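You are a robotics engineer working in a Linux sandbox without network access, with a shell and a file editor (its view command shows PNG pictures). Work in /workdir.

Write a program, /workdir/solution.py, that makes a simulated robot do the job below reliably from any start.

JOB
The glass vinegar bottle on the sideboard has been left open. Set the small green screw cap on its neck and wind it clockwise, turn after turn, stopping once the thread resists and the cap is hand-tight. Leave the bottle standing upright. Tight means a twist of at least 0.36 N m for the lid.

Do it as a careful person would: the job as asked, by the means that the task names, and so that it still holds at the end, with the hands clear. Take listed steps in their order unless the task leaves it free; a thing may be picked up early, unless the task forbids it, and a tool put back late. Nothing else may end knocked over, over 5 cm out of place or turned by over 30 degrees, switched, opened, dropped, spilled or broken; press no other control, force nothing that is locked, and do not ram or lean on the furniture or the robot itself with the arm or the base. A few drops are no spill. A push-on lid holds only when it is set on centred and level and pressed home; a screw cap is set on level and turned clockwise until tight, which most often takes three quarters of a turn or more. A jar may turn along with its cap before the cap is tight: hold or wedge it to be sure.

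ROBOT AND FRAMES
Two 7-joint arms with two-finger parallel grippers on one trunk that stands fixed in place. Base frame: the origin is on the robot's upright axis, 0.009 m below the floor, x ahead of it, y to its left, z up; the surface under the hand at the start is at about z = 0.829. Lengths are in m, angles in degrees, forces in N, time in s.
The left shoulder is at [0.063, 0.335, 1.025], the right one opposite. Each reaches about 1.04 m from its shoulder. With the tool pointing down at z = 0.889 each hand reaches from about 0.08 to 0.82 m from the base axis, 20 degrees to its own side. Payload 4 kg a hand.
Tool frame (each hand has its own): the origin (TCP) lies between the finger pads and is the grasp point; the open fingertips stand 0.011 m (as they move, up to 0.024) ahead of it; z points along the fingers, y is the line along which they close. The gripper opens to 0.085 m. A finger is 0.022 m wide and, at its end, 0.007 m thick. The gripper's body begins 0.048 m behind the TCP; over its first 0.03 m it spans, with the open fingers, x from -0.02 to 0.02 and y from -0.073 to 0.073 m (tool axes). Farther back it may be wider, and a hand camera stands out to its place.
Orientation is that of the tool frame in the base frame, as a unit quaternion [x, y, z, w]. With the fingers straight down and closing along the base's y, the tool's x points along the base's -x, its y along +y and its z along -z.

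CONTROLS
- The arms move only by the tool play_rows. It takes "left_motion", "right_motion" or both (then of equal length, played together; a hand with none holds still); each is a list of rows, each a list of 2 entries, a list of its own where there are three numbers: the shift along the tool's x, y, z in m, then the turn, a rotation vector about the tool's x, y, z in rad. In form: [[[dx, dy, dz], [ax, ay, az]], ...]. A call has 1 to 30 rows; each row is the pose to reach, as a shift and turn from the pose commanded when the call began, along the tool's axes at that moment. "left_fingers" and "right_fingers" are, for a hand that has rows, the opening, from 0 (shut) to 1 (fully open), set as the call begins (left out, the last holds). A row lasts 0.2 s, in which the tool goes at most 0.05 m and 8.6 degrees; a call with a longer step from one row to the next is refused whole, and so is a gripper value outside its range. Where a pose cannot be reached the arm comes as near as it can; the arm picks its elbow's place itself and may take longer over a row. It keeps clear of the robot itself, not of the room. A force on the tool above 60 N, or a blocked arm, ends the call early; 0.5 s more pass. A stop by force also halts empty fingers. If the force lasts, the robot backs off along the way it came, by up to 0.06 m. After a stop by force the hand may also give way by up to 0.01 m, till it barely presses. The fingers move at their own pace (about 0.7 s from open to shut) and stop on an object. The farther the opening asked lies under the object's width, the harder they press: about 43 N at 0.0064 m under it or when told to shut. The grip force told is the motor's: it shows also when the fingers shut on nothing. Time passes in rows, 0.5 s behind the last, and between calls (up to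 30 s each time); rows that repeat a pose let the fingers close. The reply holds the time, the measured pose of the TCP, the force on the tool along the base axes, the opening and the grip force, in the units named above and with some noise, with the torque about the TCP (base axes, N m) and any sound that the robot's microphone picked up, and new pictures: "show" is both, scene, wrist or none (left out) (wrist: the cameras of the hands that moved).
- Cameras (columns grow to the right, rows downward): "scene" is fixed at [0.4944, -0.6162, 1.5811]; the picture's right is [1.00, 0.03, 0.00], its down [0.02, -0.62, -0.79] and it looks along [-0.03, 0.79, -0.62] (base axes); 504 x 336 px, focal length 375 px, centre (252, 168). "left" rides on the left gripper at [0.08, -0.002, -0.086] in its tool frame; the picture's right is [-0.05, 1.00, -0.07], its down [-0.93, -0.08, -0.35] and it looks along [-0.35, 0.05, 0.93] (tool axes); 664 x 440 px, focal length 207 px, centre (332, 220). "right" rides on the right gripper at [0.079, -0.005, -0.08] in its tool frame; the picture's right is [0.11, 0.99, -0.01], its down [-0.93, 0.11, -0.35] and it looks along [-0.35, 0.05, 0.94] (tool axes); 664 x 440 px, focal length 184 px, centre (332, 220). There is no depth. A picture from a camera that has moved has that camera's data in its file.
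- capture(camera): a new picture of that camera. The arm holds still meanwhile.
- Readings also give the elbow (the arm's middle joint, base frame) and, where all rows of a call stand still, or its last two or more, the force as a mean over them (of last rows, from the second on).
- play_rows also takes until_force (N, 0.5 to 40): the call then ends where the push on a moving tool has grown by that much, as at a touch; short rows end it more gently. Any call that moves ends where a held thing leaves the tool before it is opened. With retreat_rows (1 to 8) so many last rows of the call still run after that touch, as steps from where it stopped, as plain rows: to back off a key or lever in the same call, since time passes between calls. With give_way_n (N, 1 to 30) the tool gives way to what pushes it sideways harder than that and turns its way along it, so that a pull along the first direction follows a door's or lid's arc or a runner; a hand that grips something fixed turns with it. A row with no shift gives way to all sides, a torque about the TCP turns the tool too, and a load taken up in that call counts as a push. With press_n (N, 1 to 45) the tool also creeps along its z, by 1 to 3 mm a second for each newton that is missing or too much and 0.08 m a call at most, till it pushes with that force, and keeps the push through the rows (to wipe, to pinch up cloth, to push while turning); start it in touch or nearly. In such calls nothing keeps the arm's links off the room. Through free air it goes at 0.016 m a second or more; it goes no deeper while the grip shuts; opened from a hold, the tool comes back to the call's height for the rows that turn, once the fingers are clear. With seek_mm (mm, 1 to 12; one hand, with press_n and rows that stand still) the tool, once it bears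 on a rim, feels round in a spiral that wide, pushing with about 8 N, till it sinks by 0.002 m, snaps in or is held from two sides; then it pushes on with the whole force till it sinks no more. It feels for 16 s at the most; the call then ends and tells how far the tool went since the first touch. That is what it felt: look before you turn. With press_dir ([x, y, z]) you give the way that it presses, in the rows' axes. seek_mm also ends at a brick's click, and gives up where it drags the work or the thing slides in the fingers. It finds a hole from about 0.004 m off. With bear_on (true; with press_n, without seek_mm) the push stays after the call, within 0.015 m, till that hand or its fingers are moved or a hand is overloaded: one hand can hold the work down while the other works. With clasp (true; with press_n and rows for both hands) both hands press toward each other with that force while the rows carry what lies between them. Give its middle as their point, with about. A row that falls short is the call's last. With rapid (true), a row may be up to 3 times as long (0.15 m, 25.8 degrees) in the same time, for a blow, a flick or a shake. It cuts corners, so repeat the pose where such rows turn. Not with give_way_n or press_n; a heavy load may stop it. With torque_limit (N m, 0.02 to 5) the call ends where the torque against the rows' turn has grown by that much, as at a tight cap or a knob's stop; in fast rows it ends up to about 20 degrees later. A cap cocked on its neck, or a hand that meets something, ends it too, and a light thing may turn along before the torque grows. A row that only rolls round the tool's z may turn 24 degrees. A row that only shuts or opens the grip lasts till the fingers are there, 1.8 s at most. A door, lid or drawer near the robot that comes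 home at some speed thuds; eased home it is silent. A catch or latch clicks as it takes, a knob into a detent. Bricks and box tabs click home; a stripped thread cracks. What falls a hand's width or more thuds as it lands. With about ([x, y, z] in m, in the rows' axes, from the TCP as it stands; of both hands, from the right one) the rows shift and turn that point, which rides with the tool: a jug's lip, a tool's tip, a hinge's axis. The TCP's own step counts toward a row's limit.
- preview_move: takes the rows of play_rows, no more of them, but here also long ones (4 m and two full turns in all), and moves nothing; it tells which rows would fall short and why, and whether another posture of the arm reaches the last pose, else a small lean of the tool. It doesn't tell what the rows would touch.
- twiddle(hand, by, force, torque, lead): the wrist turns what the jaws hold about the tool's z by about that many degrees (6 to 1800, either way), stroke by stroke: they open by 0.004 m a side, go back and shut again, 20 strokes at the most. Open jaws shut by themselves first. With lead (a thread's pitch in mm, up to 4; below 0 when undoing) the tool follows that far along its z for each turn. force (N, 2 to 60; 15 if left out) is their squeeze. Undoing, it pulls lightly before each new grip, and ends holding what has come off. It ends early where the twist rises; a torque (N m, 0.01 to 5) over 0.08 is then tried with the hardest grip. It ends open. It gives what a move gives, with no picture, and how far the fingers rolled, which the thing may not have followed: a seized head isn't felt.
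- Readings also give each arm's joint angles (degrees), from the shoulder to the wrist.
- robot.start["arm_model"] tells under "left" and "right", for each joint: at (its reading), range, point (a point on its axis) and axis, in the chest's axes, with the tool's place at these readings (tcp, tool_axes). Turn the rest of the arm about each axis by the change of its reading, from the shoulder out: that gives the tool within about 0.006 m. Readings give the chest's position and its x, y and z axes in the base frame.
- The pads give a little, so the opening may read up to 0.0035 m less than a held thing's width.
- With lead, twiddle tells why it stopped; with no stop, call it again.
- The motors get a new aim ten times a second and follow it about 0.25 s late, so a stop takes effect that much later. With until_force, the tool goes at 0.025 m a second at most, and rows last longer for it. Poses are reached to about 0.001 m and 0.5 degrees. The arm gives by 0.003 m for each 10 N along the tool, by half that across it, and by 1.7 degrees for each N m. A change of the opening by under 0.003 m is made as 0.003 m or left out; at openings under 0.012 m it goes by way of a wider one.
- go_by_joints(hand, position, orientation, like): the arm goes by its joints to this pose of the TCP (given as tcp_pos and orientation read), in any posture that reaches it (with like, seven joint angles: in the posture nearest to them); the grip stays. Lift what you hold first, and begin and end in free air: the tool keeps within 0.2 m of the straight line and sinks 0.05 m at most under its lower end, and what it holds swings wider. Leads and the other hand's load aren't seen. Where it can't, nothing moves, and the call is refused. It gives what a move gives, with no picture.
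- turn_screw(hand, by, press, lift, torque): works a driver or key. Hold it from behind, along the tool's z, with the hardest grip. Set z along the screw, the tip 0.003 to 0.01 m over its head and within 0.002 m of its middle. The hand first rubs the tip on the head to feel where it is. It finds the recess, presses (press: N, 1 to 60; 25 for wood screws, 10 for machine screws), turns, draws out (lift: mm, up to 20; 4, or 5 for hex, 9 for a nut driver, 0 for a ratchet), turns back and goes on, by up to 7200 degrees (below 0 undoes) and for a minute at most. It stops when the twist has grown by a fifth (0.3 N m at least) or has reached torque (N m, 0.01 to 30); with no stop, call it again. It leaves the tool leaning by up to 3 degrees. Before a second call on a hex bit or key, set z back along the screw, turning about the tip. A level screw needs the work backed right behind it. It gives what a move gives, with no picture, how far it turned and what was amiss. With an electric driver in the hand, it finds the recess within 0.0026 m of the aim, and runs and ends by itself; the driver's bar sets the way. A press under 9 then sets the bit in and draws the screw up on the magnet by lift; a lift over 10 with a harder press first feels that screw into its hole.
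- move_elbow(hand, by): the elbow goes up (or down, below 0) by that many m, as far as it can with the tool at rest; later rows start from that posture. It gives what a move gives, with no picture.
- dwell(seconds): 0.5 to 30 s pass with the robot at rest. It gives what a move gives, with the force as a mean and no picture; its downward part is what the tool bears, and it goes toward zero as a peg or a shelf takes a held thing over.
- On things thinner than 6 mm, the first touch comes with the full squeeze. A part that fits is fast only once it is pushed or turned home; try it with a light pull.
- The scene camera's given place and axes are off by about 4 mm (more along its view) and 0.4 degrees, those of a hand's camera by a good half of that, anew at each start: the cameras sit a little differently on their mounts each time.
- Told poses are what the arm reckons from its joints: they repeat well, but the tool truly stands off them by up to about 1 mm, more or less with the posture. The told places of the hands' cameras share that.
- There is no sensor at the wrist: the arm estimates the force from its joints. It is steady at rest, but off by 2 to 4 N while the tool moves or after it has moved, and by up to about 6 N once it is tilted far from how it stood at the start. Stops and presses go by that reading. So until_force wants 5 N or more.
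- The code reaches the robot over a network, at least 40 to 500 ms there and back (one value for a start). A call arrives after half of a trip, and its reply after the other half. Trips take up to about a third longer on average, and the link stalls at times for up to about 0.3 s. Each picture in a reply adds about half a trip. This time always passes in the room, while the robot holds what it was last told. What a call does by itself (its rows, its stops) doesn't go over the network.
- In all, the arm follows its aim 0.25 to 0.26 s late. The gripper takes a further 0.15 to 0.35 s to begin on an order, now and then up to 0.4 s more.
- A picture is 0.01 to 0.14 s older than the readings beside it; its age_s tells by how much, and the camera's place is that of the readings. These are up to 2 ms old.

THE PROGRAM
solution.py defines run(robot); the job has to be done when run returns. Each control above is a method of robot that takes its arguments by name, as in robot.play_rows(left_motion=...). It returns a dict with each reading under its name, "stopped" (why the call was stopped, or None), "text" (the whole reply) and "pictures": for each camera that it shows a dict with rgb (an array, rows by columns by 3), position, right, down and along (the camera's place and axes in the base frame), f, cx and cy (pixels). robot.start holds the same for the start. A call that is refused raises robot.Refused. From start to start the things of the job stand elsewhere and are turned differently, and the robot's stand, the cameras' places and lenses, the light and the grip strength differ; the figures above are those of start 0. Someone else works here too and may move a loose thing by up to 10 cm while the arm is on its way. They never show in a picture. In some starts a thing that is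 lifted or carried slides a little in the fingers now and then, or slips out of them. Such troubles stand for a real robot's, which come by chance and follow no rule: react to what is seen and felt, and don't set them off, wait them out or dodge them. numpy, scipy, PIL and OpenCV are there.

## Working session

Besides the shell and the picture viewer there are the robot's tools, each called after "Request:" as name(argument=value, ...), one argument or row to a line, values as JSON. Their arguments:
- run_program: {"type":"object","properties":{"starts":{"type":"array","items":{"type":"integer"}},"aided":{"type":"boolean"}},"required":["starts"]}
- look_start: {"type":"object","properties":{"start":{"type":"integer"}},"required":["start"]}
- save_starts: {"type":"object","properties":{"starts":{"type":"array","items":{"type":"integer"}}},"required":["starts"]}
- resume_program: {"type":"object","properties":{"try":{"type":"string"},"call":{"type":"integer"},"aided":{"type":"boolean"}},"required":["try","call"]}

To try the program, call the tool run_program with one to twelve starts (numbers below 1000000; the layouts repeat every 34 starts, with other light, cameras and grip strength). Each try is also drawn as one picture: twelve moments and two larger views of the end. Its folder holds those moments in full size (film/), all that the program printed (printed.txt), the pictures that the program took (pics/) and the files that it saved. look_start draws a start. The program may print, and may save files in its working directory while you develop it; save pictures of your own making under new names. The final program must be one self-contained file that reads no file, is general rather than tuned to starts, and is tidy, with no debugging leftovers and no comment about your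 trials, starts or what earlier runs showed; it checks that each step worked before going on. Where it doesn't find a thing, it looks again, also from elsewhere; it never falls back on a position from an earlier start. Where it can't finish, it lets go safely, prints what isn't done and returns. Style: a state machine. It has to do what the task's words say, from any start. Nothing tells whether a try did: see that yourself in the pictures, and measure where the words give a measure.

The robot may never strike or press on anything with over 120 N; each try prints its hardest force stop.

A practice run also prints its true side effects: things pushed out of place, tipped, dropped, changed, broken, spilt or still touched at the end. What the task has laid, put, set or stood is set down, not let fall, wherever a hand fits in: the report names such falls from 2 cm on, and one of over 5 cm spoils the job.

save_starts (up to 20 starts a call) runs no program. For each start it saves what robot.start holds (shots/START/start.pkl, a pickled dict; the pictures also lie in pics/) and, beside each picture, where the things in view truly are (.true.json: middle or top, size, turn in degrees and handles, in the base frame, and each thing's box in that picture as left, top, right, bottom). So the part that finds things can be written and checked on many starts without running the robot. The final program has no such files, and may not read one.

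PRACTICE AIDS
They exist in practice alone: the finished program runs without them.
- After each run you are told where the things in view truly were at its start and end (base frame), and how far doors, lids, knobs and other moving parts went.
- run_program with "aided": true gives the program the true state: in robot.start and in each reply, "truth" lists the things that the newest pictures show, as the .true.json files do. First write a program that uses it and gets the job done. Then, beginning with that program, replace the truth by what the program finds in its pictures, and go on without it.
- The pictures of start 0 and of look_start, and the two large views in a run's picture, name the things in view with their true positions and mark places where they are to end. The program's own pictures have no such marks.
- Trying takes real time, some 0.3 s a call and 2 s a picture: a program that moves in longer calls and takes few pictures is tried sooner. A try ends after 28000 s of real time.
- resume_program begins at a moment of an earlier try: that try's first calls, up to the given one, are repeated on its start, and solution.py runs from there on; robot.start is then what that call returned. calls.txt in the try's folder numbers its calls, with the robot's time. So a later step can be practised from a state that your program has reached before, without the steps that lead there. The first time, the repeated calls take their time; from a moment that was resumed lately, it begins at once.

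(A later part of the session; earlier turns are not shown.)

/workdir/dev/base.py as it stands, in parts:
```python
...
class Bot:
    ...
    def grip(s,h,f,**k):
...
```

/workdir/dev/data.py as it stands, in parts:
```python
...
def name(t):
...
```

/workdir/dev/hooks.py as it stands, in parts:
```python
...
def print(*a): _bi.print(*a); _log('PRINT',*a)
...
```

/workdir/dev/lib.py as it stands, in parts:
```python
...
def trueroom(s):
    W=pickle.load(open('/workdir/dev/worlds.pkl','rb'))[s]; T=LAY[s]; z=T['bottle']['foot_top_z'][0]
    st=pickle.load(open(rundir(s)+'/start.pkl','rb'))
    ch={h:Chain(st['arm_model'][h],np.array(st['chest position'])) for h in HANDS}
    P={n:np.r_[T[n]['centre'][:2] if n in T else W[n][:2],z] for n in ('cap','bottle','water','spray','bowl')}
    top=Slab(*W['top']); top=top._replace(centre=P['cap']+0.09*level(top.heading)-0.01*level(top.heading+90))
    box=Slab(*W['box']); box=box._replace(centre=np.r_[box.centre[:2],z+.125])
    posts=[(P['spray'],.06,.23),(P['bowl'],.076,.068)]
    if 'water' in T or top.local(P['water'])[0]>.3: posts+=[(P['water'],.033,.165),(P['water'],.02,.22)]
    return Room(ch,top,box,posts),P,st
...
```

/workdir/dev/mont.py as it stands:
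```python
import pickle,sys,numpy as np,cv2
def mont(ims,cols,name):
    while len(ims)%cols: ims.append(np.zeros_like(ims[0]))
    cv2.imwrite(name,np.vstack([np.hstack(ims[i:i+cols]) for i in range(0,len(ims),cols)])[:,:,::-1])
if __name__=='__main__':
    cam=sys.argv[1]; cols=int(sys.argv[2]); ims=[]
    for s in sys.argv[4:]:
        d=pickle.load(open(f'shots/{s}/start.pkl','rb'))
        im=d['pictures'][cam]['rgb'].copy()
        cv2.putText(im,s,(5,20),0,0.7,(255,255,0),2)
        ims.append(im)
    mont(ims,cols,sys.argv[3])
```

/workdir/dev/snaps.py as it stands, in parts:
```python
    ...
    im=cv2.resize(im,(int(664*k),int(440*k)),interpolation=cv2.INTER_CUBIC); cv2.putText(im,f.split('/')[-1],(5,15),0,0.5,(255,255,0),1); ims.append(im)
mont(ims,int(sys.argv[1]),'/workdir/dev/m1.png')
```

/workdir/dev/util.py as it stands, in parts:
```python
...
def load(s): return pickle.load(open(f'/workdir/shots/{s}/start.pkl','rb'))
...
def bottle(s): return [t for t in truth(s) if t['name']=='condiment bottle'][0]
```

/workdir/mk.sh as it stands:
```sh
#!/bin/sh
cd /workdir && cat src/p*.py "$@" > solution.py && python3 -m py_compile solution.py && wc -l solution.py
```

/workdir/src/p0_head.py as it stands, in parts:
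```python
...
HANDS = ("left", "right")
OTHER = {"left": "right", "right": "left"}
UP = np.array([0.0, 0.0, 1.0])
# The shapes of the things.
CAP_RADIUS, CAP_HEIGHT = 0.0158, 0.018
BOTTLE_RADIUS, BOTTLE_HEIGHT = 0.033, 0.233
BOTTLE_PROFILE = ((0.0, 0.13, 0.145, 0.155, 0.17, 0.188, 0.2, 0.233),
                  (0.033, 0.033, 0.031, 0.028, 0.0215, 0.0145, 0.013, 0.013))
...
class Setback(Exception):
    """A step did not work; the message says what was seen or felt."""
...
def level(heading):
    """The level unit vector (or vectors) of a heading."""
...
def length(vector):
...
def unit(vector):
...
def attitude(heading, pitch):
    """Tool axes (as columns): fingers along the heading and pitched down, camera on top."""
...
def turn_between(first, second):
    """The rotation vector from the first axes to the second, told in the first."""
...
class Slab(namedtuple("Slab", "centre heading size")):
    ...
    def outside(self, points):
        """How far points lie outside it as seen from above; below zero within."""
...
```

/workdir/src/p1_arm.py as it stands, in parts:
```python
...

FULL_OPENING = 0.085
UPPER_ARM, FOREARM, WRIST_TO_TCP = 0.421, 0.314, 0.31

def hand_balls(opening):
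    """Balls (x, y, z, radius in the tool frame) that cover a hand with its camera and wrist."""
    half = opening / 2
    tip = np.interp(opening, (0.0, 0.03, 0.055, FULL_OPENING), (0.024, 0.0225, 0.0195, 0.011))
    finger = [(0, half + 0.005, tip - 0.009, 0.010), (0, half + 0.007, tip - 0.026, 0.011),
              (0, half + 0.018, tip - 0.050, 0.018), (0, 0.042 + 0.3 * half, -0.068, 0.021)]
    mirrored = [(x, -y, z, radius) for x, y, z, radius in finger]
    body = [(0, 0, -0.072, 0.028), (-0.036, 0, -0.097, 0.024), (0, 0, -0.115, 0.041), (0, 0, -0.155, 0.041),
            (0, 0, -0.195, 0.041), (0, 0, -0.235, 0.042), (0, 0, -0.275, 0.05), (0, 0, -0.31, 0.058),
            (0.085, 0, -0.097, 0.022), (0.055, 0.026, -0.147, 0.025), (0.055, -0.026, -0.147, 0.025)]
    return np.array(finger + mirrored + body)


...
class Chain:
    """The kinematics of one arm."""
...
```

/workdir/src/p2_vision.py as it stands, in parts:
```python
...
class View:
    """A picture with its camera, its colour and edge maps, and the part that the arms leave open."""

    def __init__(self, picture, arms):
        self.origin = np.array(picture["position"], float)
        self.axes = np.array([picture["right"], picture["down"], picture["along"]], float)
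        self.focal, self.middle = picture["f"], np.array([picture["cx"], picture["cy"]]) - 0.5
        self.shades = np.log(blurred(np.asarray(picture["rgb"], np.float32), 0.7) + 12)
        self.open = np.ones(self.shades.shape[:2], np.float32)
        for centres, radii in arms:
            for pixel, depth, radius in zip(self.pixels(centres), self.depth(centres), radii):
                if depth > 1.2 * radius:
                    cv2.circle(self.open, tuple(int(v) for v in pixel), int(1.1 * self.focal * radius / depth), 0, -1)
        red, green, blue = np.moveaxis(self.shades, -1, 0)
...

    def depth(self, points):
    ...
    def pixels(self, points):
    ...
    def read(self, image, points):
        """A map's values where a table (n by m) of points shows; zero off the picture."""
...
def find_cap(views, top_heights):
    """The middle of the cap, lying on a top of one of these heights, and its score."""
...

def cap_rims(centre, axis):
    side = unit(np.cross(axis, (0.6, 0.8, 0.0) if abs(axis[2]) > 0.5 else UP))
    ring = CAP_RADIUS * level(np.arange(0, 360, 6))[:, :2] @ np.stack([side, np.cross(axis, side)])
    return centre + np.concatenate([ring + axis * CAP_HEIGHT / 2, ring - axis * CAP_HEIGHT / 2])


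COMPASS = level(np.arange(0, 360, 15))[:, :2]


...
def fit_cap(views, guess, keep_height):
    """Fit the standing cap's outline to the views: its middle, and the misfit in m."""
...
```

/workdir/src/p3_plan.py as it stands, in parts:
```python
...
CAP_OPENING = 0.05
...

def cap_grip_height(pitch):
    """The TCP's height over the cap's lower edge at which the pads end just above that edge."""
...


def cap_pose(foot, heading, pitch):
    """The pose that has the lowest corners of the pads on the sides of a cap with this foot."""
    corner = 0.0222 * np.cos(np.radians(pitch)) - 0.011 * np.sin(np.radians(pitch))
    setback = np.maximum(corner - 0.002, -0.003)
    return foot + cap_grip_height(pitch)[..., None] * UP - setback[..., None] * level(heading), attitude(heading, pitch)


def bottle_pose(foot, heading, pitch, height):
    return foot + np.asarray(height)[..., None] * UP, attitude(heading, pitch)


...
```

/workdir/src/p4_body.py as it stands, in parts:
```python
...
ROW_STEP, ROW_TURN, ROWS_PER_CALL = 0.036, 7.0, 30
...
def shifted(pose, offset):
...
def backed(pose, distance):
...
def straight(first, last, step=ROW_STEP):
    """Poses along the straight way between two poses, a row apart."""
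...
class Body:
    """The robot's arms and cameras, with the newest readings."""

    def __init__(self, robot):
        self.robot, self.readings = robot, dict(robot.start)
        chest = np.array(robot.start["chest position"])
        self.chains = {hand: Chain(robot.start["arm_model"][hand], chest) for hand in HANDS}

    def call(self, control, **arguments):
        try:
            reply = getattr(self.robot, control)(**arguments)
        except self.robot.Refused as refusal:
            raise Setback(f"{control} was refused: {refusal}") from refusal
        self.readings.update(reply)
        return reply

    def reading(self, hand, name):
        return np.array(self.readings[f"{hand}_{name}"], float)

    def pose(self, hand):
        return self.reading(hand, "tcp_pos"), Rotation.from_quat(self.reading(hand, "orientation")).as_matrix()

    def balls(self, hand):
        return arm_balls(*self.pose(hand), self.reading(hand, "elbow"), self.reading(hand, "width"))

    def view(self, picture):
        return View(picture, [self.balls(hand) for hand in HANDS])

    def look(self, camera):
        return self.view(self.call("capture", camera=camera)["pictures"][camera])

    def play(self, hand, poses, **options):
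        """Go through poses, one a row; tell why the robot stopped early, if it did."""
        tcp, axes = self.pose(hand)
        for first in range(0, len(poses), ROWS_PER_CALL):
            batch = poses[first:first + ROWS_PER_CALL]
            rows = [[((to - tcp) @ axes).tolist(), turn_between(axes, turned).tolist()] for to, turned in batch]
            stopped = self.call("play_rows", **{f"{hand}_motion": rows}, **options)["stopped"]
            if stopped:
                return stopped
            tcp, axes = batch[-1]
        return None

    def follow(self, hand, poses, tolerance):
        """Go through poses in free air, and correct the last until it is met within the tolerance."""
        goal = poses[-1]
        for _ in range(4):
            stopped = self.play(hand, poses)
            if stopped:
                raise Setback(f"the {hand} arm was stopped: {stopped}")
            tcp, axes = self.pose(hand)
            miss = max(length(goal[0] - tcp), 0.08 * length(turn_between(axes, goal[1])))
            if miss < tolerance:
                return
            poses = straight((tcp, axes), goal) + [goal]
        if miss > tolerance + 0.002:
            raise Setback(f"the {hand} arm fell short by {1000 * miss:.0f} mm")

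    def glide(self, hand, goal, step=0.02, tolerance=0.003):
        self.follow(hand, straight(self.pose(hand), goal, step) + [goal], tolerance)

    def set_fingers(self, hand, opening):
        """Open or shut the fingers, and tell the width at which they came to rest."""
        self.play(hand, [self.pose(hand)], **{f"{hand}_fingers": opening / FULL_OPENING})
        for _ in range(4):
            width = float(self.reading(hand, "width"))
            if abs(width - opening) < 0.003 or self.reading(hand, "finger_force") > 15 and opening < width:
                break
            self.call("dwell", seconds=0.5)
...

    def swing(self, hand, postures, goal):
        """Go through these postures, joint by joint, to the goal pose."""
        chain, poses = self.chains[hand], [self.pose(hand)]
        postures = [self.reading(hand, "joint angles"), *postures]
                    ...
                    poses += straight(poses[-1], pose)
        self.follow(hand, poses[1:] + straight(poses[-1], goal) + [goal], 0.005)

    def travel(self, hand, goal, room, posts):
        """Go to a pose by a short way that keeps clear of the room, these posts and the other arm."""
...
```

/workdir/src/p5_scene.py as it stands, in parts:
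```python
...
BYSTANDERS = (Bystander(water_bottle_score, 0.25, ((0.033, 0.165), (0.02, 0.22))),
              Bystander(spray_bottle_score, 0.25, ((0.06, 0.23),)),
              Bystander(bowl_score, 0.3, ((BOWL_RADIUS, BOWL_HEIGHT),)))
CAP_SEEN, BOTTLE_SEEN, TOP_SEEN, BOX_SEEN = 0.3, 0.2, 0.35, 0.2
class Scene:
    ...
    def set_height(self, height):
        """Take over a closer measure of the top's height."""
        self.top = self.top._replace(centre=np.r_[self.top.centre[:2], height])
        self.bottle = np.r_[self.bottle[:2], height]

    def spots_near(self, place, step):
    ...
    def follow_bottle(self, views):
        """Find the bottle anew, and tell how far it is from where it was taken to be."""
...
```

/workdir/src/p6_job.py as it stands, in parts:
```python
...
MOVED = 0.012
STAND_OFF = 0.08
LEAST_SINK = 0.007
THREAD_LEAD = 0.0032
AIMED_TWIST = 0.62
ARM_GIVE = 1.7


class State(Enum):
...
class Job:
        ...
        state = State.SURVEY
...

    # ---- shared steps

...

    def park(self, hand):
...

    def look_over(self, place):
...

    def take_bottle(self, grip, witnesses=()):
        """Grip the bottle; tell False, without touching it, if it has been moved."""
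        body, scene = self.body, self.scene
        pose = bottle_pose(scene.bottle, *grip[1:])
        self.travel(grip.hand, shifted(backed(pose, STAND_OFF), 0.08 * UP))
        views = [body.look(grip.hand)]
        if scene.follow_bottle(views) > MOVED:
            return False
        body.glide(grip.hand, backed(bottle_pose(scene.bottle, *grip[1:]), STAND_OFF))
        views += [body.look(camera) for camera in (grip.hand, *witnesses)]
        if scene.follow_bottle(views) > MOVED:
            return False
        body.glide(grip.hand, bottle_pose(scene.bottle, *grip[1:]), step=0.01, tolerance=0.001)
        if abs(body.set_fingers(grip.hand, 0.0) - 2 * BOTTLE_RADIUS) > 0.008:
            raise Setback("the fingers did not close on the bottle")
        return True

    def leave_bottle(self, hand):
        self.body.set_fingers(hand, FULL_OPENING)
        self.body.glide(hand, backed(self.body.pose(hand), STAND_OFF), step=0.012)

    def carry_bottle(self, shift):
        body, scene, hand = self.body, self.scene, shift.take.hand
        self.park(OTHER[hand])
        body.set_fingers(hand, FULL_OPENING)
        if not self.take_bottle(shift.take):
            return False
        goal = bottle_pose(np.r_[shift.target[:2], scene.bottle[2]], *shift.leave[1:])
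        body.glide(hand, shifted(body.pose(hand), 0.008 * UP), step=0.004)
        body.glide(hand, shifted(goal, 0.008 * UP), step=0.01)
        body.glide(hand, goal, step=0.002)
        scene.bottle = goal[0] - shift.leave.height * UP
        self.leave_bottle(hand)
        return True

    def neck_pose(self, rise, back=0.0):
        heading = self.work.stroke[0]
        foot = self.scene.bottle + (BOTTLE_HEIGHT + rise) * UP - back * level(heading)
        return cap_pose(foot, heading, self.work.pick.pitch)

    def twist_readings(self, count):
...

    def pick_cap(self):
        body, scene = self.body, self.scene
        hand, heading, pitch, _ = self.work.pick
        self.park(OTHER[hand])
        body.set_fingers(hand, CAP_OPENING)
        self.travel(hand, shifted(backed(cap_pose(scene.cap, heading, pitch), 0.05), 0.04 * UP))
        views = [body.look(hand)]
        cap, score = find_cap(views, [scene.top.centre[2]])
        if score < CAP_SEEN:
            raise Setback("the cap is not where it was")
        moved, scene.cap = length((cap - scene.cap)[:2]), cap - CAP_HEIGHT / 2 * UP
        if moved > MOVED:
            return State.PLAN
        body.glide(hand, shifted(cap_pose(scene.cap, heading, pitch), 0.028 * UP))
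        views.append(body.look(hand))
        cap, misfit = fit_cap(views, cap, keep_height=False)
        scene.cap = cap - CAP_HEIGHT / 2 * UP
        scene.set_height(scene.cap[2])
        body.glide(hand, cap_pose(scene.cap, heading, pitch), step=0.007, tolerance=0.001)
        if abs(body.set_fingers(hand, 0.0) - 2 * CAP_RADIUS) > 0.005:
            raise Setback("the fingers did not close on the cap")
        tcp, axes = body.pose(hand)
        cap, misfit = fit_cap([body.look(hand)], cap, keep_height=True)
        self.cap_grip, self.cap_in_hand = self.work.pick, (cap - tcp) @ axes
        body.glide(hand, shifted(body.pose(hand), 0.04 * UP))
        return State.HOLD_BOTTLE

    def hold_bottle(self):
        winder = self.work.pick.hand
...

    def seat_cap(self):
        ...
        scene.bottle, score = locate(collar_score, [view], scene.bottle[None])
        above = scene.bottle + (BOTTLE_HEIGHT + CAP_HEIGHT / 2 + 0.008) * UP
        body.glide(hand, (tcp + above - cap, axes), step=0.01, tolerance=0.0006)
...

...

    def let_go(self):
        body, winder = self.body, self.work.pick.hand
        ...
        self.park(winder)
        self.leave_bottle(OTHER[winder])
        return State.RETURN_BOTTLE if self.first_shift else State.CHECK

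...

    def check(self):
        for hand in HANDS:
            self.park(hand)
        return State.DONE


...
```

```bash
cd /workdir && grep -E "^\{'name'|^dwell left|STOPPED" runs/006_start0/printed.txt | cut -c1-170; cd dev; cat > crop.py <<'E'
import sys,glob
from lib import *
# crop.py what half_m cols files...
what,half,cols=sys.argv[1],float(sys.argv[2]),int(sys.argv[3]); ims=[]
size=min(400,1500//cols)
for f in sum([sorted(glob.glob(a)) for a in sys.argv[4:]],[]):
    d=pickle.load(open(f,'rb')); v=View(d['pic'],[]); T=d['truth']
    c=np.array(T['cap']['centre']) if what=='cap' else np.r_[T['bottle']['centre'][:2],T['bottle']['foot_top_z'][0]+(.22 if what=='neck' else .117)]
    u=v.pixels(c); k=size/2/(v.focal*half/v.depth(c))
    M=np.array([[k,0,size/2-k*u[0]],[0,k,size/2-k*u[1]]]); im=cv2.warpAffine(d['pic']['rgb'],M,(size,size),flags=cv2.INTER_CUBIC)
    cv2.putText(im,f.split('/')[-2][4:]+' '+f.split('/')[-1][4:12],(3,14),0,0.45,(255,255,0),1); ims.append(im)
mont(ims,cols,'/workdir/dev/m1.png')
E
python3 crop.py neck 0.05 4 '../runs/012_start0/snap1[0-3]*'; cp m1.png m2.png;  python3 crop.py cap 0.035 4 '../runs/012_start0/snap0[467]*' '../runs/012_start0/snap13*'; python3 -c "
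import cv2,numpy as np
cv2.imwrite('m1.png',np.vstack([cv2.imread('m1.png'),cv2.imread('m2.png')]))"
```

```text
{'name': 'lid', 'centre': [0.708, 0.194, 1.085], 'size': [0.032, 0.032, 0.018], 'yaw': 153.0, 'tilt': 0, 'foot_top_z': [1.075, 1.094]}
{'name': 'lid', 'centre': [0.708, 0.193, 1.071], 'size': [0.032, 0.032, 0.018], 'yaw': 153.0, 'tilt': 0, 'foot_top_z': [1.062, 1.08]}
dwell left t 63.4 p [0.7084, 0.193, 1.0827] F [-0.6, 0.3, -0.9] T [-0.04, -0.1, -0.07] w 0.0311 42.4 q [33.1, 27.0, 27.7, 77.1, -7.9, 44.3, -7.8] e [0.2259, 0.2291, 1.398
{'name': 'lid', 'centre': [0.708, 0.193, 1.066], 'size': [0.032, 0.032, 0.018], 'yaw': 134.0, 'tilt': 0, 'foot_top_z': [1.057, 1.075]}
dwell left t 66.9 p [0.7086, 0.1934, 1.0763] F [-1.5, 0.3, 5.6] T [0.04, -0.08, 0.13] w 0.0311 42.6 q [16.5, 25.5, 12.1, 78.8, -18.7, 42.7, 23.0] e [0.2359, 0.284, 1.4042
{'name': 'lid', 'centre': [0.708, 0.194, 1.06], 'size': [0.032, 0.032, 0.018], 'yaw': 114.0, 'tilt': 0, 'foot_top_z': [1.051, 1.069]}
dwell left t 70.4 p [0.7084, 0.1933, 1.076] F [-0.2, 1.2, 5.4] T [-0.24, -0.02, 0.1] w 0.0311 42.8 q [2.5, 28.8, 0.2, 73.4, -26.9, 51.4, 49.6] e [0.263, 0.327, 1.3939]
{'name': 'lid', 'centre': [0.708, 0.194, 1.059], 'size': [0.032, 0.032, 0.018], 'yaw': 94.0, 'tilt': 0, 'foot_top_z': [1.05, 1.068]}
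dwell left t 73.8 p [0.7082, 0.1932, 1.0758] F [-1.2, 0.6, 5.2] T [-0.01, 0.04, 0.06] w 0.0311 43.1 q [-5.7, 36.0, -7.2, 61.4, -29.0, 66.4, 68.5] e [0.305, 0.3599, 1.3648
{'name': 'lid', 'centre': [0.708, 0.194, 1.059], 'size': [0.032, 0.032, 0.018], 'yaw': 73.0, 'tilt': 0, 'foot_top_z': [1.05, 1.068]}
STOPPED play_rows stopped in row 4 (left hand): the torque grew by the amount asked; the commanded pose is now the measured one
dwell left t 77.5 p [0.7066, 0.1941, 1.0756] F [-2.2, -0.3, -0.9] T [-0.06, 0.13, 0.27] w 0.0311 42.9 q [-8.4, 44.6, -11.5, 46.1, -27.5, 82.2, 80.1] e [0.3509, 0.3781, 1.
{'name': 'lid', 'centre': [0.707, 0.195, 1.059], 'size': [0.032, 0.032, 0.018], 'yaw': 56.0, 'tilt': 0, 'foot_top_z': [1.05, 1.068]}
{'name': 'lid', 'centre': [0.707, 0.194, 1.059], 'size': [0.032, 0.032, 0.018], 'yaw': 56.0, 'tilt': 0, 'foot_top_z': [1.05, 1.068]}
dwell left t 82.0 p [0.7062, 0.1936, 1.075] F [-4.0, -0.3, -1.6] T [-0.08, -0.14, 0.28] w 0.0468 0.0 q [-8.4, 44.3, -11.5, 46.9, -27.5, 81.6, 80.2] e [0.349, 0.3781, 1.32
```

View /workdir/dev/m1.png

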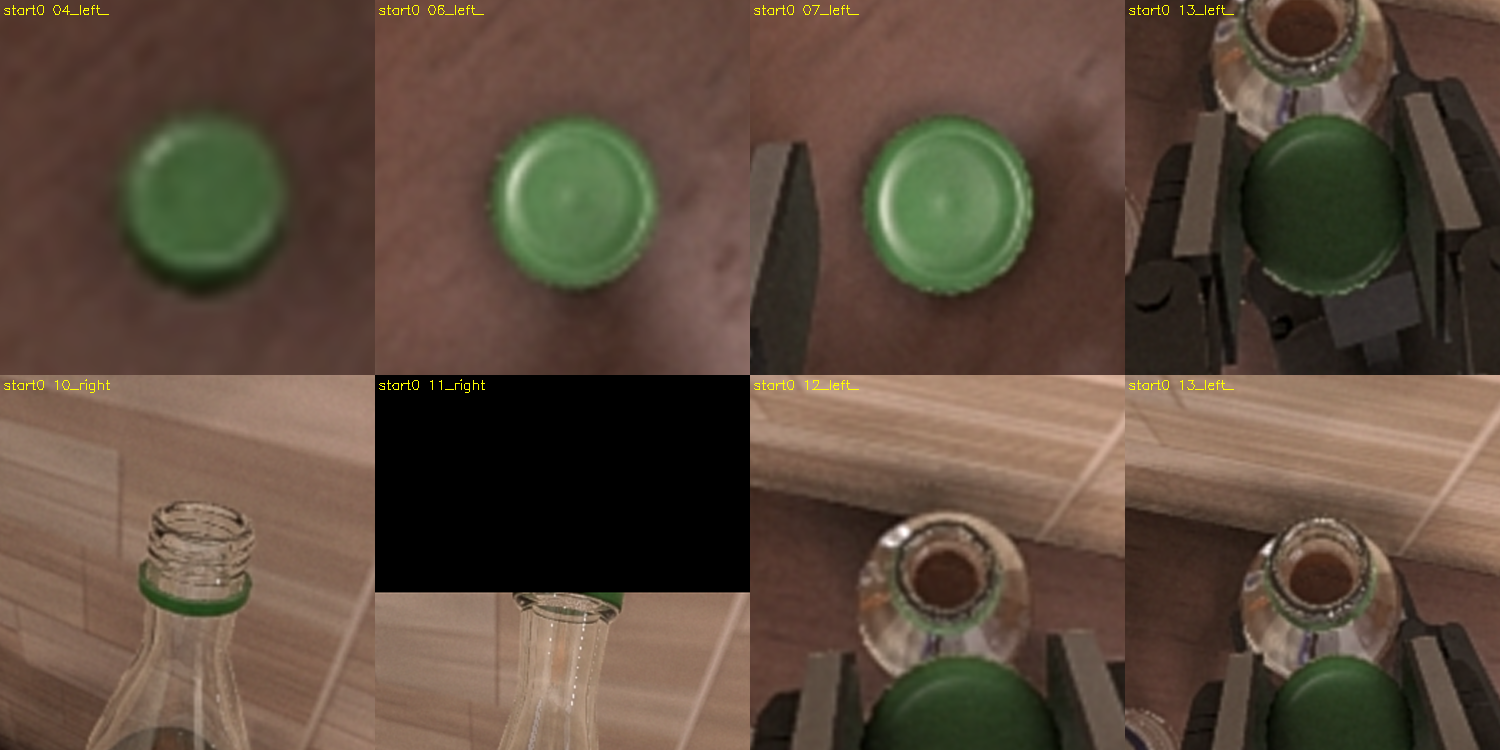

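```bash
cd /workdir && cat > dev/exp7.py <<'E'

def run(robot):
    b=Body(robot); h='left'; b.call('dwell',seconds=0.5); home=b.pose(h)
    def tr():
        r=b.call('capture',camera=h); T={t['name']+str(min(t['size'])):t for t in r['truth'] if 'size' in t}
        c=[t for k,t in T.items() if k.startswith('lid0.01') and not k.startswith('lid0.013')][0]; o=[t for k,t in T.items() if k.startswith('cond')][0]
        return c['centre'],c['tilt'],c['yaw'],o['centre'],o['tilt']
    for off,seek in (((0,0),5),((0,-1),0),((0,-2),0),((1,-1),0),((-1,-1),0),((3,0),6),((-2,3),6),((-5,-2),8)):
        b.glide(h,shifted(home,np.r_[off,0]/1000),tolerance=0.0005); t=b.readings['time_s']; p0=b.pose(h)[0]
        k={'seek_mm':seek} if seek else {}
        b.play(h,[b.pose(h)]*12,press_n=8,press_dir=(-UP@home[1]).tolist(),**k)
        x=[l for l in b.readings['text'].split('\n') if l.strip() and not l.startswith(('left_','right_','chest','time_s','left joints','right joints','truth'))]
        print(off,seek,'from',((p0-home[0])*1000).round(1),'to',((b.pose(h)[0]-home[0])*1000).round(1),'%.1fs'%(b.readings['time_s']-t),b.reading(h,'wrist_force'),x,tr())
        b.play(h,straight(b.pose(h),home,0.004)); print('  up',((b.pose(h)[0]-home[0])*1000).round(1),b.reading(h,'wrist_force'),b.reading(h,'width'))
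E
./mk.sh dev/exp7.py; sed -n 44,47p runs/012_start0/calls.txt | cut -c1-150
```

```text
1074 solution.py
44 90.6 s capture
45 92.4 s play_rows
46 95.5 s play_rows
```

Request:
resume_program(
  try="012_start0",
  call=45,
  aided=true,
)

```text
start 0: the program ran to its end; ended at 205 s after 48 calls; force stops 0; side effects: pantry vinegar bottle is still touched; pantry vinegar bottle/cap is still touched; picture: runs/013_start0/film.png
truly, at the start (base frame, m): condiment bottle middle [0.708, 0.194, 0.946], turned 53.0 degrees; lid middle [0.607, 0.29, 1.039], turned 95.0 degrees; cereal bowl middle [0.432, 0.165, 0.863], turned 131.0 degrees; small spray bottle trigger middle [0.521, 0.447, 1.01], turned to -0.0 degrees (shut 0.0, open 20.0); lid middle [0.539, -0.19, 0.838], turned 90.0 degrees; water bottle middle [0.607, 0.29, 0.936], turned 95.0 degrees; small spray bottle middle [0.515, 0.417, 0.942], turned -100.0 degrees
truly, at the end (base frame, m): condiment bottle middle [0.708, 0.193, 0.946], turned 52.0 degrees; lid middle [0.708, 0.194, 1.08], turned 147.0 degrees; water bottle middle [0.607, 0.29, 0.936], turned 95.0 degrees; lid middle [0.607, 0.29, 1.039], turned 95.0 degrees; cereal bowl middle [0.432, 0.165, 0.863], turned 131.0 degrees; small spray bottle middle [0.515, 0.417, 0.942], turned -100.0 degrees; top sideboard drawer middle [0.48, -0.1, 0.656], slid to 0.0 (shut 0.0, open 0.308)
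truly, parts that move: small spray bottle trigger turns from 0 (shut) to 20 (open) degrees: -0 at the start, -0 to -0 on the way, -0 at the end; top sideboard drawer slides from 0 (shut) to 308 (open) mm: 0 at the start, 0 to 0 on the way, 0 at the end
(0, 0) 5 from [ 0.   0.  -0.1] to [  2.6   0.5 -19.3] 10.0s [ 0.  -1.8 -0.1] ['the left tool went since the first touch: [0.0025, 0.0002, -0.0111]', 'stopped in row 12 (left hand): it sank and bears again, or is held from two sides; the commanded pose is now the measured one'] ([0.71, 0.194, 1.06], 1, 148.0, [0.709, 0.193, 0.946], 1)
  up [ 0.3 -0.4  0.4] [ 0.3 -1.4 -1. ] 0.0311
(0, -1) 0 from [-0.6 -0.8  0.5] to [-0.2 -0.7 -7.8] 3.0s [ 0.  -1.   8.2] [] ([0.707, 0.193, 1.072], 1, 148.0, [0.709, 0.193, 0.946], 1)
  up [ 0.2  0.  -7.5] [ 1.1 -1.4  0.5] 0.0311
(0, -2) 0 from [ 0.1 -2.1 -0.4] to [ 0.1 -2.1 -7.7] 3.1s [-0.9 -2.1  7. ] [] ([0.708, 0.192, 1.072], 0, 148.0, [0.709, 0.193, 0.946], 1)
  up [-0.4 -0.3 -7.6] [ 0.4 -1.7 -0.4] 0.0311
(1, -1) 0 from [ 1.  -0.9 -0.4] to [ 1.5 -0.7 -7.9] 3.1s [-1.3 -1.3  8. ] [] ([0.709, 0.193, 1.072], 0, 148.0, [0.709, 0.193, 0.946], 1)
  up [-0.7  0.5 -7.4] [ 0.  -1.1 -0.2] 0.0311
(-1, -1) 0 from [-1.5 -1.2  0.7] to [-0.9 -1.6 -7.7] 3.1s [-2.2 -2.2  7.7] [] ([0.706, 0.192, 1.072], 1, 148.0, [0.709, 0.193, 0.946], 1)
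  up [-0.8  0.8 -7.7] [-0.8 -1.8  0.5] 0.0311
(3, 0) 6 from [2.8 0.3 0.4] to [ -3.9  -0.6 -19.2] 18.5s [4.2 1.6 7.1] ['the left tool went since the first touch: [-0.0059, -0.0008, 0.0002]'] ([0.704, 0.193, 1.06], 1, 147.0, [0.706, 0.193, 0.946], 1)
  up [-3.  -2.7 -7.9] [ 1.4  0.7 -2.2] 0.0311
(-2, 3) 6 from [-2.1  3.8  0.1] to [-8.3  0.9 -8. ] 17.9s [ 0.9 -2.9  7. ] ['the left tool went since the first touch: [-0.0067, -0.0026, 0.0]'] ([0.699, 0.195, 1.071], 2, 146.0, [0.708, 0.194, 0.946], 0)
  up [-1.4  2.2 -7.7] [-1.8 -1.7 -0.9] 0.0311
(-5, -2) 8 from [-5.1 -1.9 -0.3] to [  0.7  -2.6 -19.3] 14.8s [ 0.5 -0.7  1.3] ['the left tool went since the first touch: [0.0056, -0.0008, -0.0115]', 'stopped in row 12 (left hand): it sank and bears again, or is held from two sides; the commanded pose is now the measured one'] ([0.708, 0.192, 1.06], 0, 147.0, [0.708, 0.192, 0.946], 0)
  up [0.6 0.2 0. ] [-0.4 -1.5 -0.8] 0.0311
```

```bash
cd /workdir && cat > dev/exp7.py <<'E'

def run(robot):
    b=Body(robot); h='left'; b.call('dwell',seconds=0.5); home=b.pose(h); home=shifted(home,-0.0057*UP); rim=home[0][2]-0.002
    rel=lambda: ((b.pose(h)[0]-home[0]+0.002*UP)*1000).round(1)
    out=[]
    for off in [(x,0) for x in np.arange(-1.5,2.6,0.5)]+[(0.5,y) for y in np.arange(-2.5,1.6,0.5)]:
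        b.glide(h,shifted(home,np.r_[off,0]/1000),tolerance=0.0005)
        b.play(h,straight(b.pose(h),shifted(home,np.r_[off,-5.5]/1000),0.002)); out.append(rel().tolist())
        b.play(h,straight(b.pose(h),shifted(b.pose(h),0.0055*UP),0.002))
    print(out)
    axis=0.003*level(15)
    for wig in (0,6):
      for off in ((2,0),(-2,3),(-3,-2),(0,-4),(1,1.5)):
        b.glide(h,shifted(home,np.r_[off,0]/1000),tolerance=0.0005); t=b.readings['time_s']
        poses=[]; a=0
        for i in range(120):
            r=0.0008*a/(2*np.pi); S=Rotation.from_rotvec(UP*np.radians(wig)*(0,-1,-2,-3,-2,-1)[i%6]).as_matrix()
            poses.append((home[0]+np.r_[off,-5]/1000+r*level(np.degrees(a))+axis-S@axis,S@home[1])); a+=min(1.0,0.001/max(r,1e-4))
        tcp,axes=b.pose(h)
        for i in range(0,120,12):
            rows=[[((to-tcp)@axes).tolist(),turn_between(axes,R).tolist()] for to,R in poses[i:i+13]]
            b.call('play_rows',left_motion=rows); tcp,axes=poses[i:i+13][-1]
            if rel()[2]<-1.5: break
        print(wig,off,'rows',i+12,'r %.1f'%(1000*length((tcp-home[0])[:2]-np.array(off)/1000)),rel(),'%.0fs'%(b.readings['time_s']-t),b.reading(h,'wrist_force'),b.reading('right','tcp_pos'))
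        b.play(h,straight(b.pose(h),shifted(b.pose(h),0.007*UP),0.002))
E
./mk.sh dev/exp7.py
```

```text
1085 solution.py
```

Request:
resume_program(
  try="012_start0",
  call=45,
  aided=true,
)

```text
start 0: the program ran to its end; ended at 384 s after 168 calls; force stops 0; side effects: pantry vinegar bottle is still touched; pantry vinegar bottle/cap is still touched; picture: runs/014_start0/film.png
truly, at the start (base frame, m): condiment bottle middle [0.708, 0.194, 0.946], turned 53.0 degrees; lid middle [0.607, 0.29, 1.039], turned 95.0 degrees; cereal bowl middle [0.432, 0.165, 0.863], turned 131.0 degrees; small spray bottle trigger middle [0.521, 0.447, 1.01], turned to -0.0 degrees (shut 0.0, open 20.0); lid middle [0.539, -0.19, 0.838], turned 90.0 degrees; water bottle middle [0.607, 0.29, 0.936], turned 95.0 degrees; small spray bottle middle [0.515, 0.417, 0.942], turned -100.0 degrees
truly, at the end (base frame, m): condiment bottle middle [0.708, 0.193, 0.946], turned 52.0 degrees; lid middle [0.71, 0.194, 1.076], turned 148.0 degrees; water bottle middle [0.607, 0.29, 0.936], turned 95.0 degrees; lid middle [0.607, 0.29, 1.039], turned 95.0 degrees; cereal bowl middle [0.432, 0.165, 0.863], turned 131.0 degrees; small spray bottle middle [0.515, 0.417, 0.942], turned -100.0 degrees; top sideboard drawer middle [0.48, -0.1, 0.656], slid to 0.0 (shut 0.0, open 0.308)
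truly, parts that move: small spray bottle trigger turns from 0 (shut) to 20 (open) degrees: -0 at the start, -0 to -0 on the way, -0 at the end; top sideboard drawer slides from 0 (shut) to 308 (open) mm: 0 at the start, 0 to 0 on the way, 0 at the end
[[-0.8, 0.1, -0.1], [-1.1, 0.2, -0.4], [-0.4, -0.8, -0.3], [-0.3, 0.6, -0.2], [0.4, -1.0, -4.0], [0.7, 0.0, -0.2], [1.0, -0.8, -3.9], [1.7, 0.0, -0.3], [2.0, 0.1, -0.3], [0.6, -2.3, -0.2], [0.6, -2.6, -0.0], [0.4, -1.3, -4.3], [-0.2, -0.9, -3.7], [0.2, -0.6, -3.4], [1.0, 0.2, -0.5], [1.1, 0.2, -0.6], [0.8, 1.3, -0.3], [0.2, 1.8, -0.2]]
0 (2, 0) rows 36 r 2.9 [-0.3 -1.1 -4. ] 10s [ 0.3 -0.4 -0.6] [0.7082 0.1924 0.8978]
0 (-2, 3) rows 96 r 4.9 [ 1.9  2.9 -2.5] 26s [-1.9 -3.9 -0.4] [0.7085 0.1931 0.898 ]
0 (-3, -2) rows 48 r 3.4 [-1.4  0.3 -3.7] 13s [ 1.6 -1.9 -0.8] [0.708  0.1928 0.8977]
0 (0, -4) rows 72 r 4.2 [ 0.8 -0.3 -1.6] 20s [-1.  -1.5 -1.6] [0.7084 0.1924 0.8976]
0 (1, 1.5) rows 48 r 3.4 [ 1.8  2.7 -2.9] 13s [-1.  -3.9 -1.2] [0.7085 0.1934 0.8979]
6 (2, 0) rows 12 r 1.5 [ 2.7 -0.6 -2. ] 3s [-0.8 -1.  -0.4] [0.7083 0.1925 0.8978]
6 (-2, 3) rows 48 r 3.4 [-0.3  4.6 -2.7] 13s [ 0.2 -5.7 -0.5] [0.7079 0.1941 0.8981]
6 (-3, -2) rows 96 r 4.9 [ 1.6 -0.2 -3.7] 26s [-0.8 -1.4  0.2] [0.7082 0.1925 0.8976]
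6 (0, -4) rows 36 r 2.9 [-0.6 -3.9 -2.5] 10s [ 1.8  1.8 -0.4] [0.7078 0.1918 0.8978]
6 (1, 1.5) rows 24 r 2.3 [ 2.8 -0.7 -2.1] 7s [-0.5 -1.3 -0.7] [0.7082 0.1924 0.8976]
```

```bash
cd /workdir && python3 - <<'E'
p='src/p4_body.py'; s=open(p).read()
s=s.replace('''        self.chains = {hand: Chain(robot.start["arm_model"][hand], chest) for hand in HANDS}
''','''        self.chains = {hand: Chain(robot.start["arm_model"][hand], chest) for hand in HANDS}
        self.aims = {hand: self.pose(hand) for hand in HANDS}
''').replace("with the newest readings.","with the newest readings and the poses last commanded (aims).")
i=s.index('    def play(self'); j=s.index('    def set_fingers')
s=s[:i]+'''    def play(self, hand, poses, **options):
        """Command poses, one a row; tell why the robot stopped early, if it did."""
        for first in range(0, len(poses), ROWS_PER_CALL):
            (tcp, axes), batch = self.aims[hand], poses[first:first + ROWS_PER_CALL]
            rows = [[((to - tcp) @ axes).tolist(), turn_between(axes, turned).tolist()] for to, turned in batch]
            stopped = self.call("play_rows", **{f"{hand}_motion": rows}, **options)["stopped"]
            self.aims[hand] = self.pose(hand) if stopped else batch[-1]
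            if stopped:
                return stopped
        return None

    def feel(self, hand, poses):
        """Command poses that the springy arm may be held back from; tell the height it came to."""
        stopped = self.play(hand, poses)
        if stopped:
            raise Setback(f"the {hand} arm {stopped}")
        return self.pose(hand)[0][2]

    def follow(self, hand, poses, tolerance):
        """Go through poses in free air, and correct the last until it is met within the tolerance."""
        goal = poses[-1]
        for _ in range(3):
            self.feel(hand, poses + [goal])
            tcp, axes = self.pose(hand)
            miss = max(length(goal[0] - tcp), 0.08 * length(turn_between(axes, goal[1])))
            if miss < tolerance:
                return
            self.aims[hand], poses = (tcp, axes), straight((tcp, axes), goal)
            if miss > 0.015:
                break
        if miss > tolerance + 0.002:
            raise Setback(f"the {hand} arm fell short by {1000 * miss:.0f} mm")

    def glide(self, hand, goal, step=0.02, tolerance=0.004):
        self.follow(hand, straight(self.aims[hand], goal, step), tolerance)

'''+s[j:]
s=s.replace("self.play(hand, [self.pose(hand)], **{f","self.play(hand, [self.aims[hand]], **{f")
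s=s.replace("chain, poses = self.chains[hand], [self.pose(hand)]","chain, poses = self.chains[hand], [self.aims[hand]]")
s=s.replace("straight(poses[-1], goal) + [goal], 0.005)","straight(poses[-1], goal), 0.005)")
open(p,'w').write(s)

p='src/p1_arm.py'; s=open(p).read()
s=s.replace('''def hand_balls(opening):''','''def finger_tip(opening):
    """How far the finger tips stand ahead of the TCP."""
    return np.interp(opening, (0.0, 0.03, 0.055, FULL_OPENING), (0.024, 0.0225, 0.0195, 0.011))


def pad_depth(opening, pitch):
    """How far the lowest corners of the pads lie below the TCP."""
    return finger_tip(opening) * np.sin(np.radians(pitch)) + PAD_WIDTH / 2 * np.abs(np.cos(np.radians(pitch)))


def hand_balls(opening):''').replace('''    half = opening / 2
    tip = np.interp(opening, (0.0, 0.03, 0.055, FULL_OPENING), (0.024, 0.0225, 0.0195, 0.011))
''','''    half, tip = opening / 2, finger_tip(opening)
''').replace("FULL_OPENING = 0.085","FULL_OPENING, PAD_WIDTH = 0.085, 0.022")
open(p,'w').write(s)

p='src/p3_plan.py'; s=open(p).read()
i=s.index('def cap_grip_height'); j=s.index('def bottle_pose')
s=s[:i]+'''def cap_pose(foot, heading, pitch):
    """The pose that has the lowest corners of the pads on the sides of a cap, just above its foot."""
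    corner = finger_tip(2 * CAP_RADIUS) * np.cos(np.radians(pitch)) - PAD_WIDTH / 2 * np.sin(np.radians(pitch))
    height, back = pad_depth(2 * CAP_RADIUS, pitch) + 0.003, np.maximum(corner - 0.002, -0.003)
    return foot + height[..., None] * UP - back[..., None] * level(heading), attitude(heading, pitch)


'''+s[j:]
open(p,'w').write(s)

p='src/p2_vision.py'; s=open(p).read()
i=s.index('def cap_rims'); j=s.index('COMPASS =')
s=s[:i]+'''def cap_rims(centre, axis):
    """Points round the cap; its axis points to its closed end."""
    side = unit(np.cross(axis, (0.6, 0.8, 0.0) if abs(axis[2]) > 0.5 else UP))
    ring = level(np.arange(0, 360, 6))[:, :2] @ np.stack([side, np.cross(axis, side)])
    return centre + np.concatenate([radius * ring + height * axis for height, radius in CAP_PROFILE])


'''+s[j:]
open(p,'w').write(s)
p='src/p0_head.py'; s=open(p).read()
s=s.replace("CAP_RADIUS, CAP_HEIGHT = 0.0158, 0.018\n","CAP_RADIUS, CAP_HEIGHT = 0.0158, 0.018\nCAP_PROFILE = ((-0.009, 0.0158), (0.005, 0.0158), (0.009, 0.0135))\n")
open(p,'w').write(s)

p='src/p5_scene.py'; s=open(p).read()
s=s.replace("((0.06, 0.23),)","((0.09, 0.23),)")
s+='''
    def follow_cap(self, views):
        """Find the lying cap anew, and tell how far it is from where it was taken to be."""
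        cap, score = find_cap(views, [self.top.centre[2]])
        if score < CAP_SEEN or self.top.outside(cap) > 0.02:
            raise Setback("the cap is not in sight on the sideboard")
        foot = fit_cap(views, cap, keep_height=True)[0] - CAP_HEIGHT / 2 * UP
        moved, self.cap = length(foot - self.cap), foot
        return moved
'''
s=s.replace("        self.bottle = np.r_[self.bottle[:2], height]\n","        self.cap, self.bottle = np.r_[self.cap[:2], height], np.r_[self.bottle[:2], height]\n")
open(p,'w').write(s)

p='src/p6_job.py'; s=open(p).read()
i=s.index('    def __init__'); j=s.index('    # ---- shared')
s=s[:i]+'''    def __init__(self, robot):
        self.body = Body(robot)
        self.first_views = [self.body.view(picture) for picture in robot.start["pictures"].values()]
        self.scene = self.work = self.shift = self.cap_grip = self.holder = None
        self.first_shift = None

    def run(self):
        state, setbacks = State.SURVEY, 0
        while state is not State.DONE:
            try:
                state = getattr(self, state.name.lower())()
            except Setback as setback:
                print(f"{state.name}: {setback}")
                setbacks += 1
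                if setbacks > 2 or state in (State.WIND, State.SURVEY, State.RECOVER):
                    return
                state = State.RECOVER

    def holds_cap(self, hand):
        return abs(self.body.reading(hand, "width") - 2 * CAP_RADIUS) < 0.005

    def recover(self):
        body, scene = self.body, self.scene
        winder = self.work.pick.hand
        if self.cap_grip and not self.holds_cap(winder):
            self.cap_grip = None
            scene.cap = np.r_[body.pose(winder)[0][:2], scene.cap[2]]
        if not self.cap_grip:
            body.set_fingers(winder, CAP_OPENING)
        body.glide(winder, shifted(body.pose(winder), 0.04 * UP))
        if self.holder:
            self.leave_bottle()
        views = [self.look_over(place) for place in (scene.cap, scene.bottle)] + [body.look("scene")]
        scene.follow_bottle(views)
        if not self.cap_grip:
            scene.follow_cap(views)
        return State.PLAN

'''+s[j:]
i=s.index('    def take_bottle'); j=s.index('    def neck_pose')
s=s[:i]+'''    def take_bottle(self, grip, witnesses=()):
        """Grip the bottle; tell False, without touching it, if it has been moved."""
        body, scene = self.body, self.scene
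        stand_off = backed(bottle_pose(scene.bottle, *grip[1:]), STAND_OFF)
        self.travel(grip.hand, shifted(stand_off, (0.17 - grip.height) * UP))
        views = [body.look(camera) for camera in (grip.hand, *witnesses)]
        if scene.follow_bottle(views) > MOVED:
            return False
        body.glide(grip.hand, backed(bottle_pose(scene.bottle, *grip[1:]), STAND_OFF))
        views += [body.look(grip.hand)]
        if scene.follow_bottle(views) > MOVED:
            return False
        self.holder = grip.hand
        body.glide(grip.hand, bottle_pose(scene.bottle, *grip[1:]), step=0.01, tolerance=0.0015)
        if abs(body.set_fingers(grip.hand, 0.0) - 2 * BOTTLE_RADIUS) > 0.008:
            raise Setback("the fingers did not close on the bottle")
        return True

    def leave_bottle(self):
        self.body.set_fingers(self.holder, FULL_OPENING)
        self.body.glide(self.holder, backed(self.body.aims[self.holder], STAND_OFF), step=0.012)
        self.holder = None

    def carry_bottle(self, shift):
        body, scene, hand = self.body, self.scene, shift.take.hand
        self.park(OTHER[hand])
        body.set_fingers(hand, FULL_OPENING)
        if not self.take_bottle(shift.take):
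            return False
        goal = bottle_pose(np.r_[shift.target[:2], scene.bottle[2]], *shift.leave[1:])
        body.glide(hand, shifted(body.aims[hand], 0.01 * UP), step=0.004, tolerance=0.008)
        body.glide(hand, shifted(goal, 0.01 * UP), step=0.01, tolerance=0.008)
        body.feel(hand, straight(body.aims[hand], goal, 0.002))
        scene.bottle = goal[0] - shift.leave.height * UP
        self.leave_bottle()
        return True

'''+s[j:]
i=s.index('    def pick_cap'); j=s.index('    def hold_bottle')
s=s[:i]+'''    def pick_cap(self):
        body, scene = self.body, self.scene
        hand, heading, pitch, _ = self.work.pick
        self.park(OTHER[hand])
        body.set_fingers(hand, CAP_OPENING)
        self.travel(hand, shifted(backed(cap_pose(scene.cap, heading, pitch), 0.05), 0.04 * UP))
        views = [body.look(hand)]
        if scene.follow_cap(views) > MOVED:
            return State.PLAN
        body.glide(hand, shifted(cap_pose(scene.cap, heading, pitch), 0.028 * UP))
        views.append(body.look(hand))
        if scene.follow_cap(views[1:]) > MOVED:
            return State.PLAN
        scene.cap = fit_cap(views, scene.cap + CAP_HEIGHT / 2 * UP, keep_height=False)[0] - CAP_HEIGHT / 2 * UP
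        below = shifted(cap_pose(scene.cap, heading, pitch), -0.012 * UP)
        touched = body.feel(hand, straight(body.aims[hand], below, 0.005) + [below])
        scene.set_height(touched - pad_depth(CAP_OPENING, pitch))
        body.glide(hand, cap_pose(scene.cap, heading, pitch), tolerance=0.0015)
        body.set_fingers(hand, 0.0)
        if not self.holds_cap(hand):
            raise Setback("the fingers did not close on the cap")
        tcp, axes = body.pose(hand)
        cap, misfit = fit_cap([body.look(hand)], scene.cap + CAP_HEIGHT / 2 * UP, keep_height=True)
        self.cap_grip, self.cap_in_hand = self.work.pick, (cap - tcp) @ axes
        body.glide(hand, shifted(body.aims[hand], 0.04 * UP))
        return State.HOLD_BOTTLE

'''+s[j:]
i=s.index('        above = scene.bottle + (BOTTLE_HEIGHT + CAP'); j=s.index('    def let_go')
s=s[:i]+'''        on_rim = (tcp + scene.bottle + (BOTTLE_HEIGHT + CAP_HEIGHT / 2) * UP - cap, body.aims[hand][1])
        body.glide(hand, shifted(on_rim, 0.008 * UP), step=0.01, tolerance=0.001)
        rim = on_rim[0][2]
        touched = body.feel(hand, straight(body.aims[hand], shifted(on_rim, -0.008 * UP), 0.002))
        if touched > rim - 0.005:
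            sweep = np.sqrt(np.arange(1, 161) * 4 * np.pi * 0.001 / SEEK_PITCH)
            spiral = SEEK_PITCH * sweep[:, None] / (2 * np.pi) * level(np.degrees(sweep))
            for stretch in np.split(spiral + (touched - rim - 0.0035) * UP, 20):
                if body.feel(hand, [shifted(on_rim, offset) for offset in stretch]) < touched - 0.0018:
                    break
            else:
                raise Setback("the cap does not slip over the neck")
        home = (np.r_[body.pose(hand)[0][:2], rim - 0.018], on_rim[1])
        sunk = rim - body.feel(hand, straight(body.aims[hand], home, 0.003) + [home])
        if sunk < LEAST_SINK:
            raise Setback(f"the cap sank only {1000 * sunk:.0f} mm onto the neck")
        tcp, axes = body.pose(hand)
        scene.cap = tcp + axes @ self.cap_in_hand - CAP_HEIGHT / 2 * UP
        body.feel(hand, [(tcp, on_rim[1])])
        body.set_fingers(hand, CAP_OPENING)
        self.cap_grip = None
        cap, misfit = fit_cap([body.look(hand)], scene.cap + CAP_HEIGHT / 2 * UP, keep_height=True)
        scene.cap = cap - CAP_HEIGHT / 2 * UP - self.cap_in_hand[1] * axes[:, 1]
        return State.WIND

    def wind(self):
        body, hand, pitch = self.body, self.work.pick.hand, self.work.pick.pitch
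        first, last = self.work.stroke
        foot, turned = self.scene.cap, 0.0
        while turned < 900:
            body.glide(hand, cap_pose(foot, first, pitch), tolerance=0.0015)
            slack = self.twist_readings(3)
            body.set_fingers(hand, 0.0)
            if not self.holds_cap(hand):
                raise Setback("the fingers did not close on the cap")
            heading, twist = first, 0.0
            while heading > last + 1:
                step = min(np.clip((AIMED_TWIST + 0.05 - twist) / 0.03, 3, 15), heading - last)
                heading, turned, foot = heading - step, turned + step, foot - THREAD_LEAD * step / 360 * UP
                body.feel(hand, straight(body.aims[hand], cap_pose(foot - 0.002 * UP, heading, pitch)))
                readings = self.twist_readings(2) - slack
                twist = readings[:2].mean()
                if twist > AIMED_TWIST:
                    print(f"tight after {turned:.0f}", readings.round(2))
                    return State.LET_GO
            body.set_fingers(hand, CAP_OPENING)
        raise Setback("the thread does not take hold")

'''+s[j:]
s=s.replace("self.leave_bottle(OTHER[winder])","self.leave_bottle()").replace("ARM_GIVE = 1.7","ARM_GIVE = 1.7\nSEEK_PITCH = 0.0008")
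s=s.replace('''    def check(self):
''','''    def check(self):
        self.look_over(self.scene.bottle)
''')
open(p,'w').write(s)
E
./mk.sh dev/hooks.py
```

```text
1196 solution.py
```

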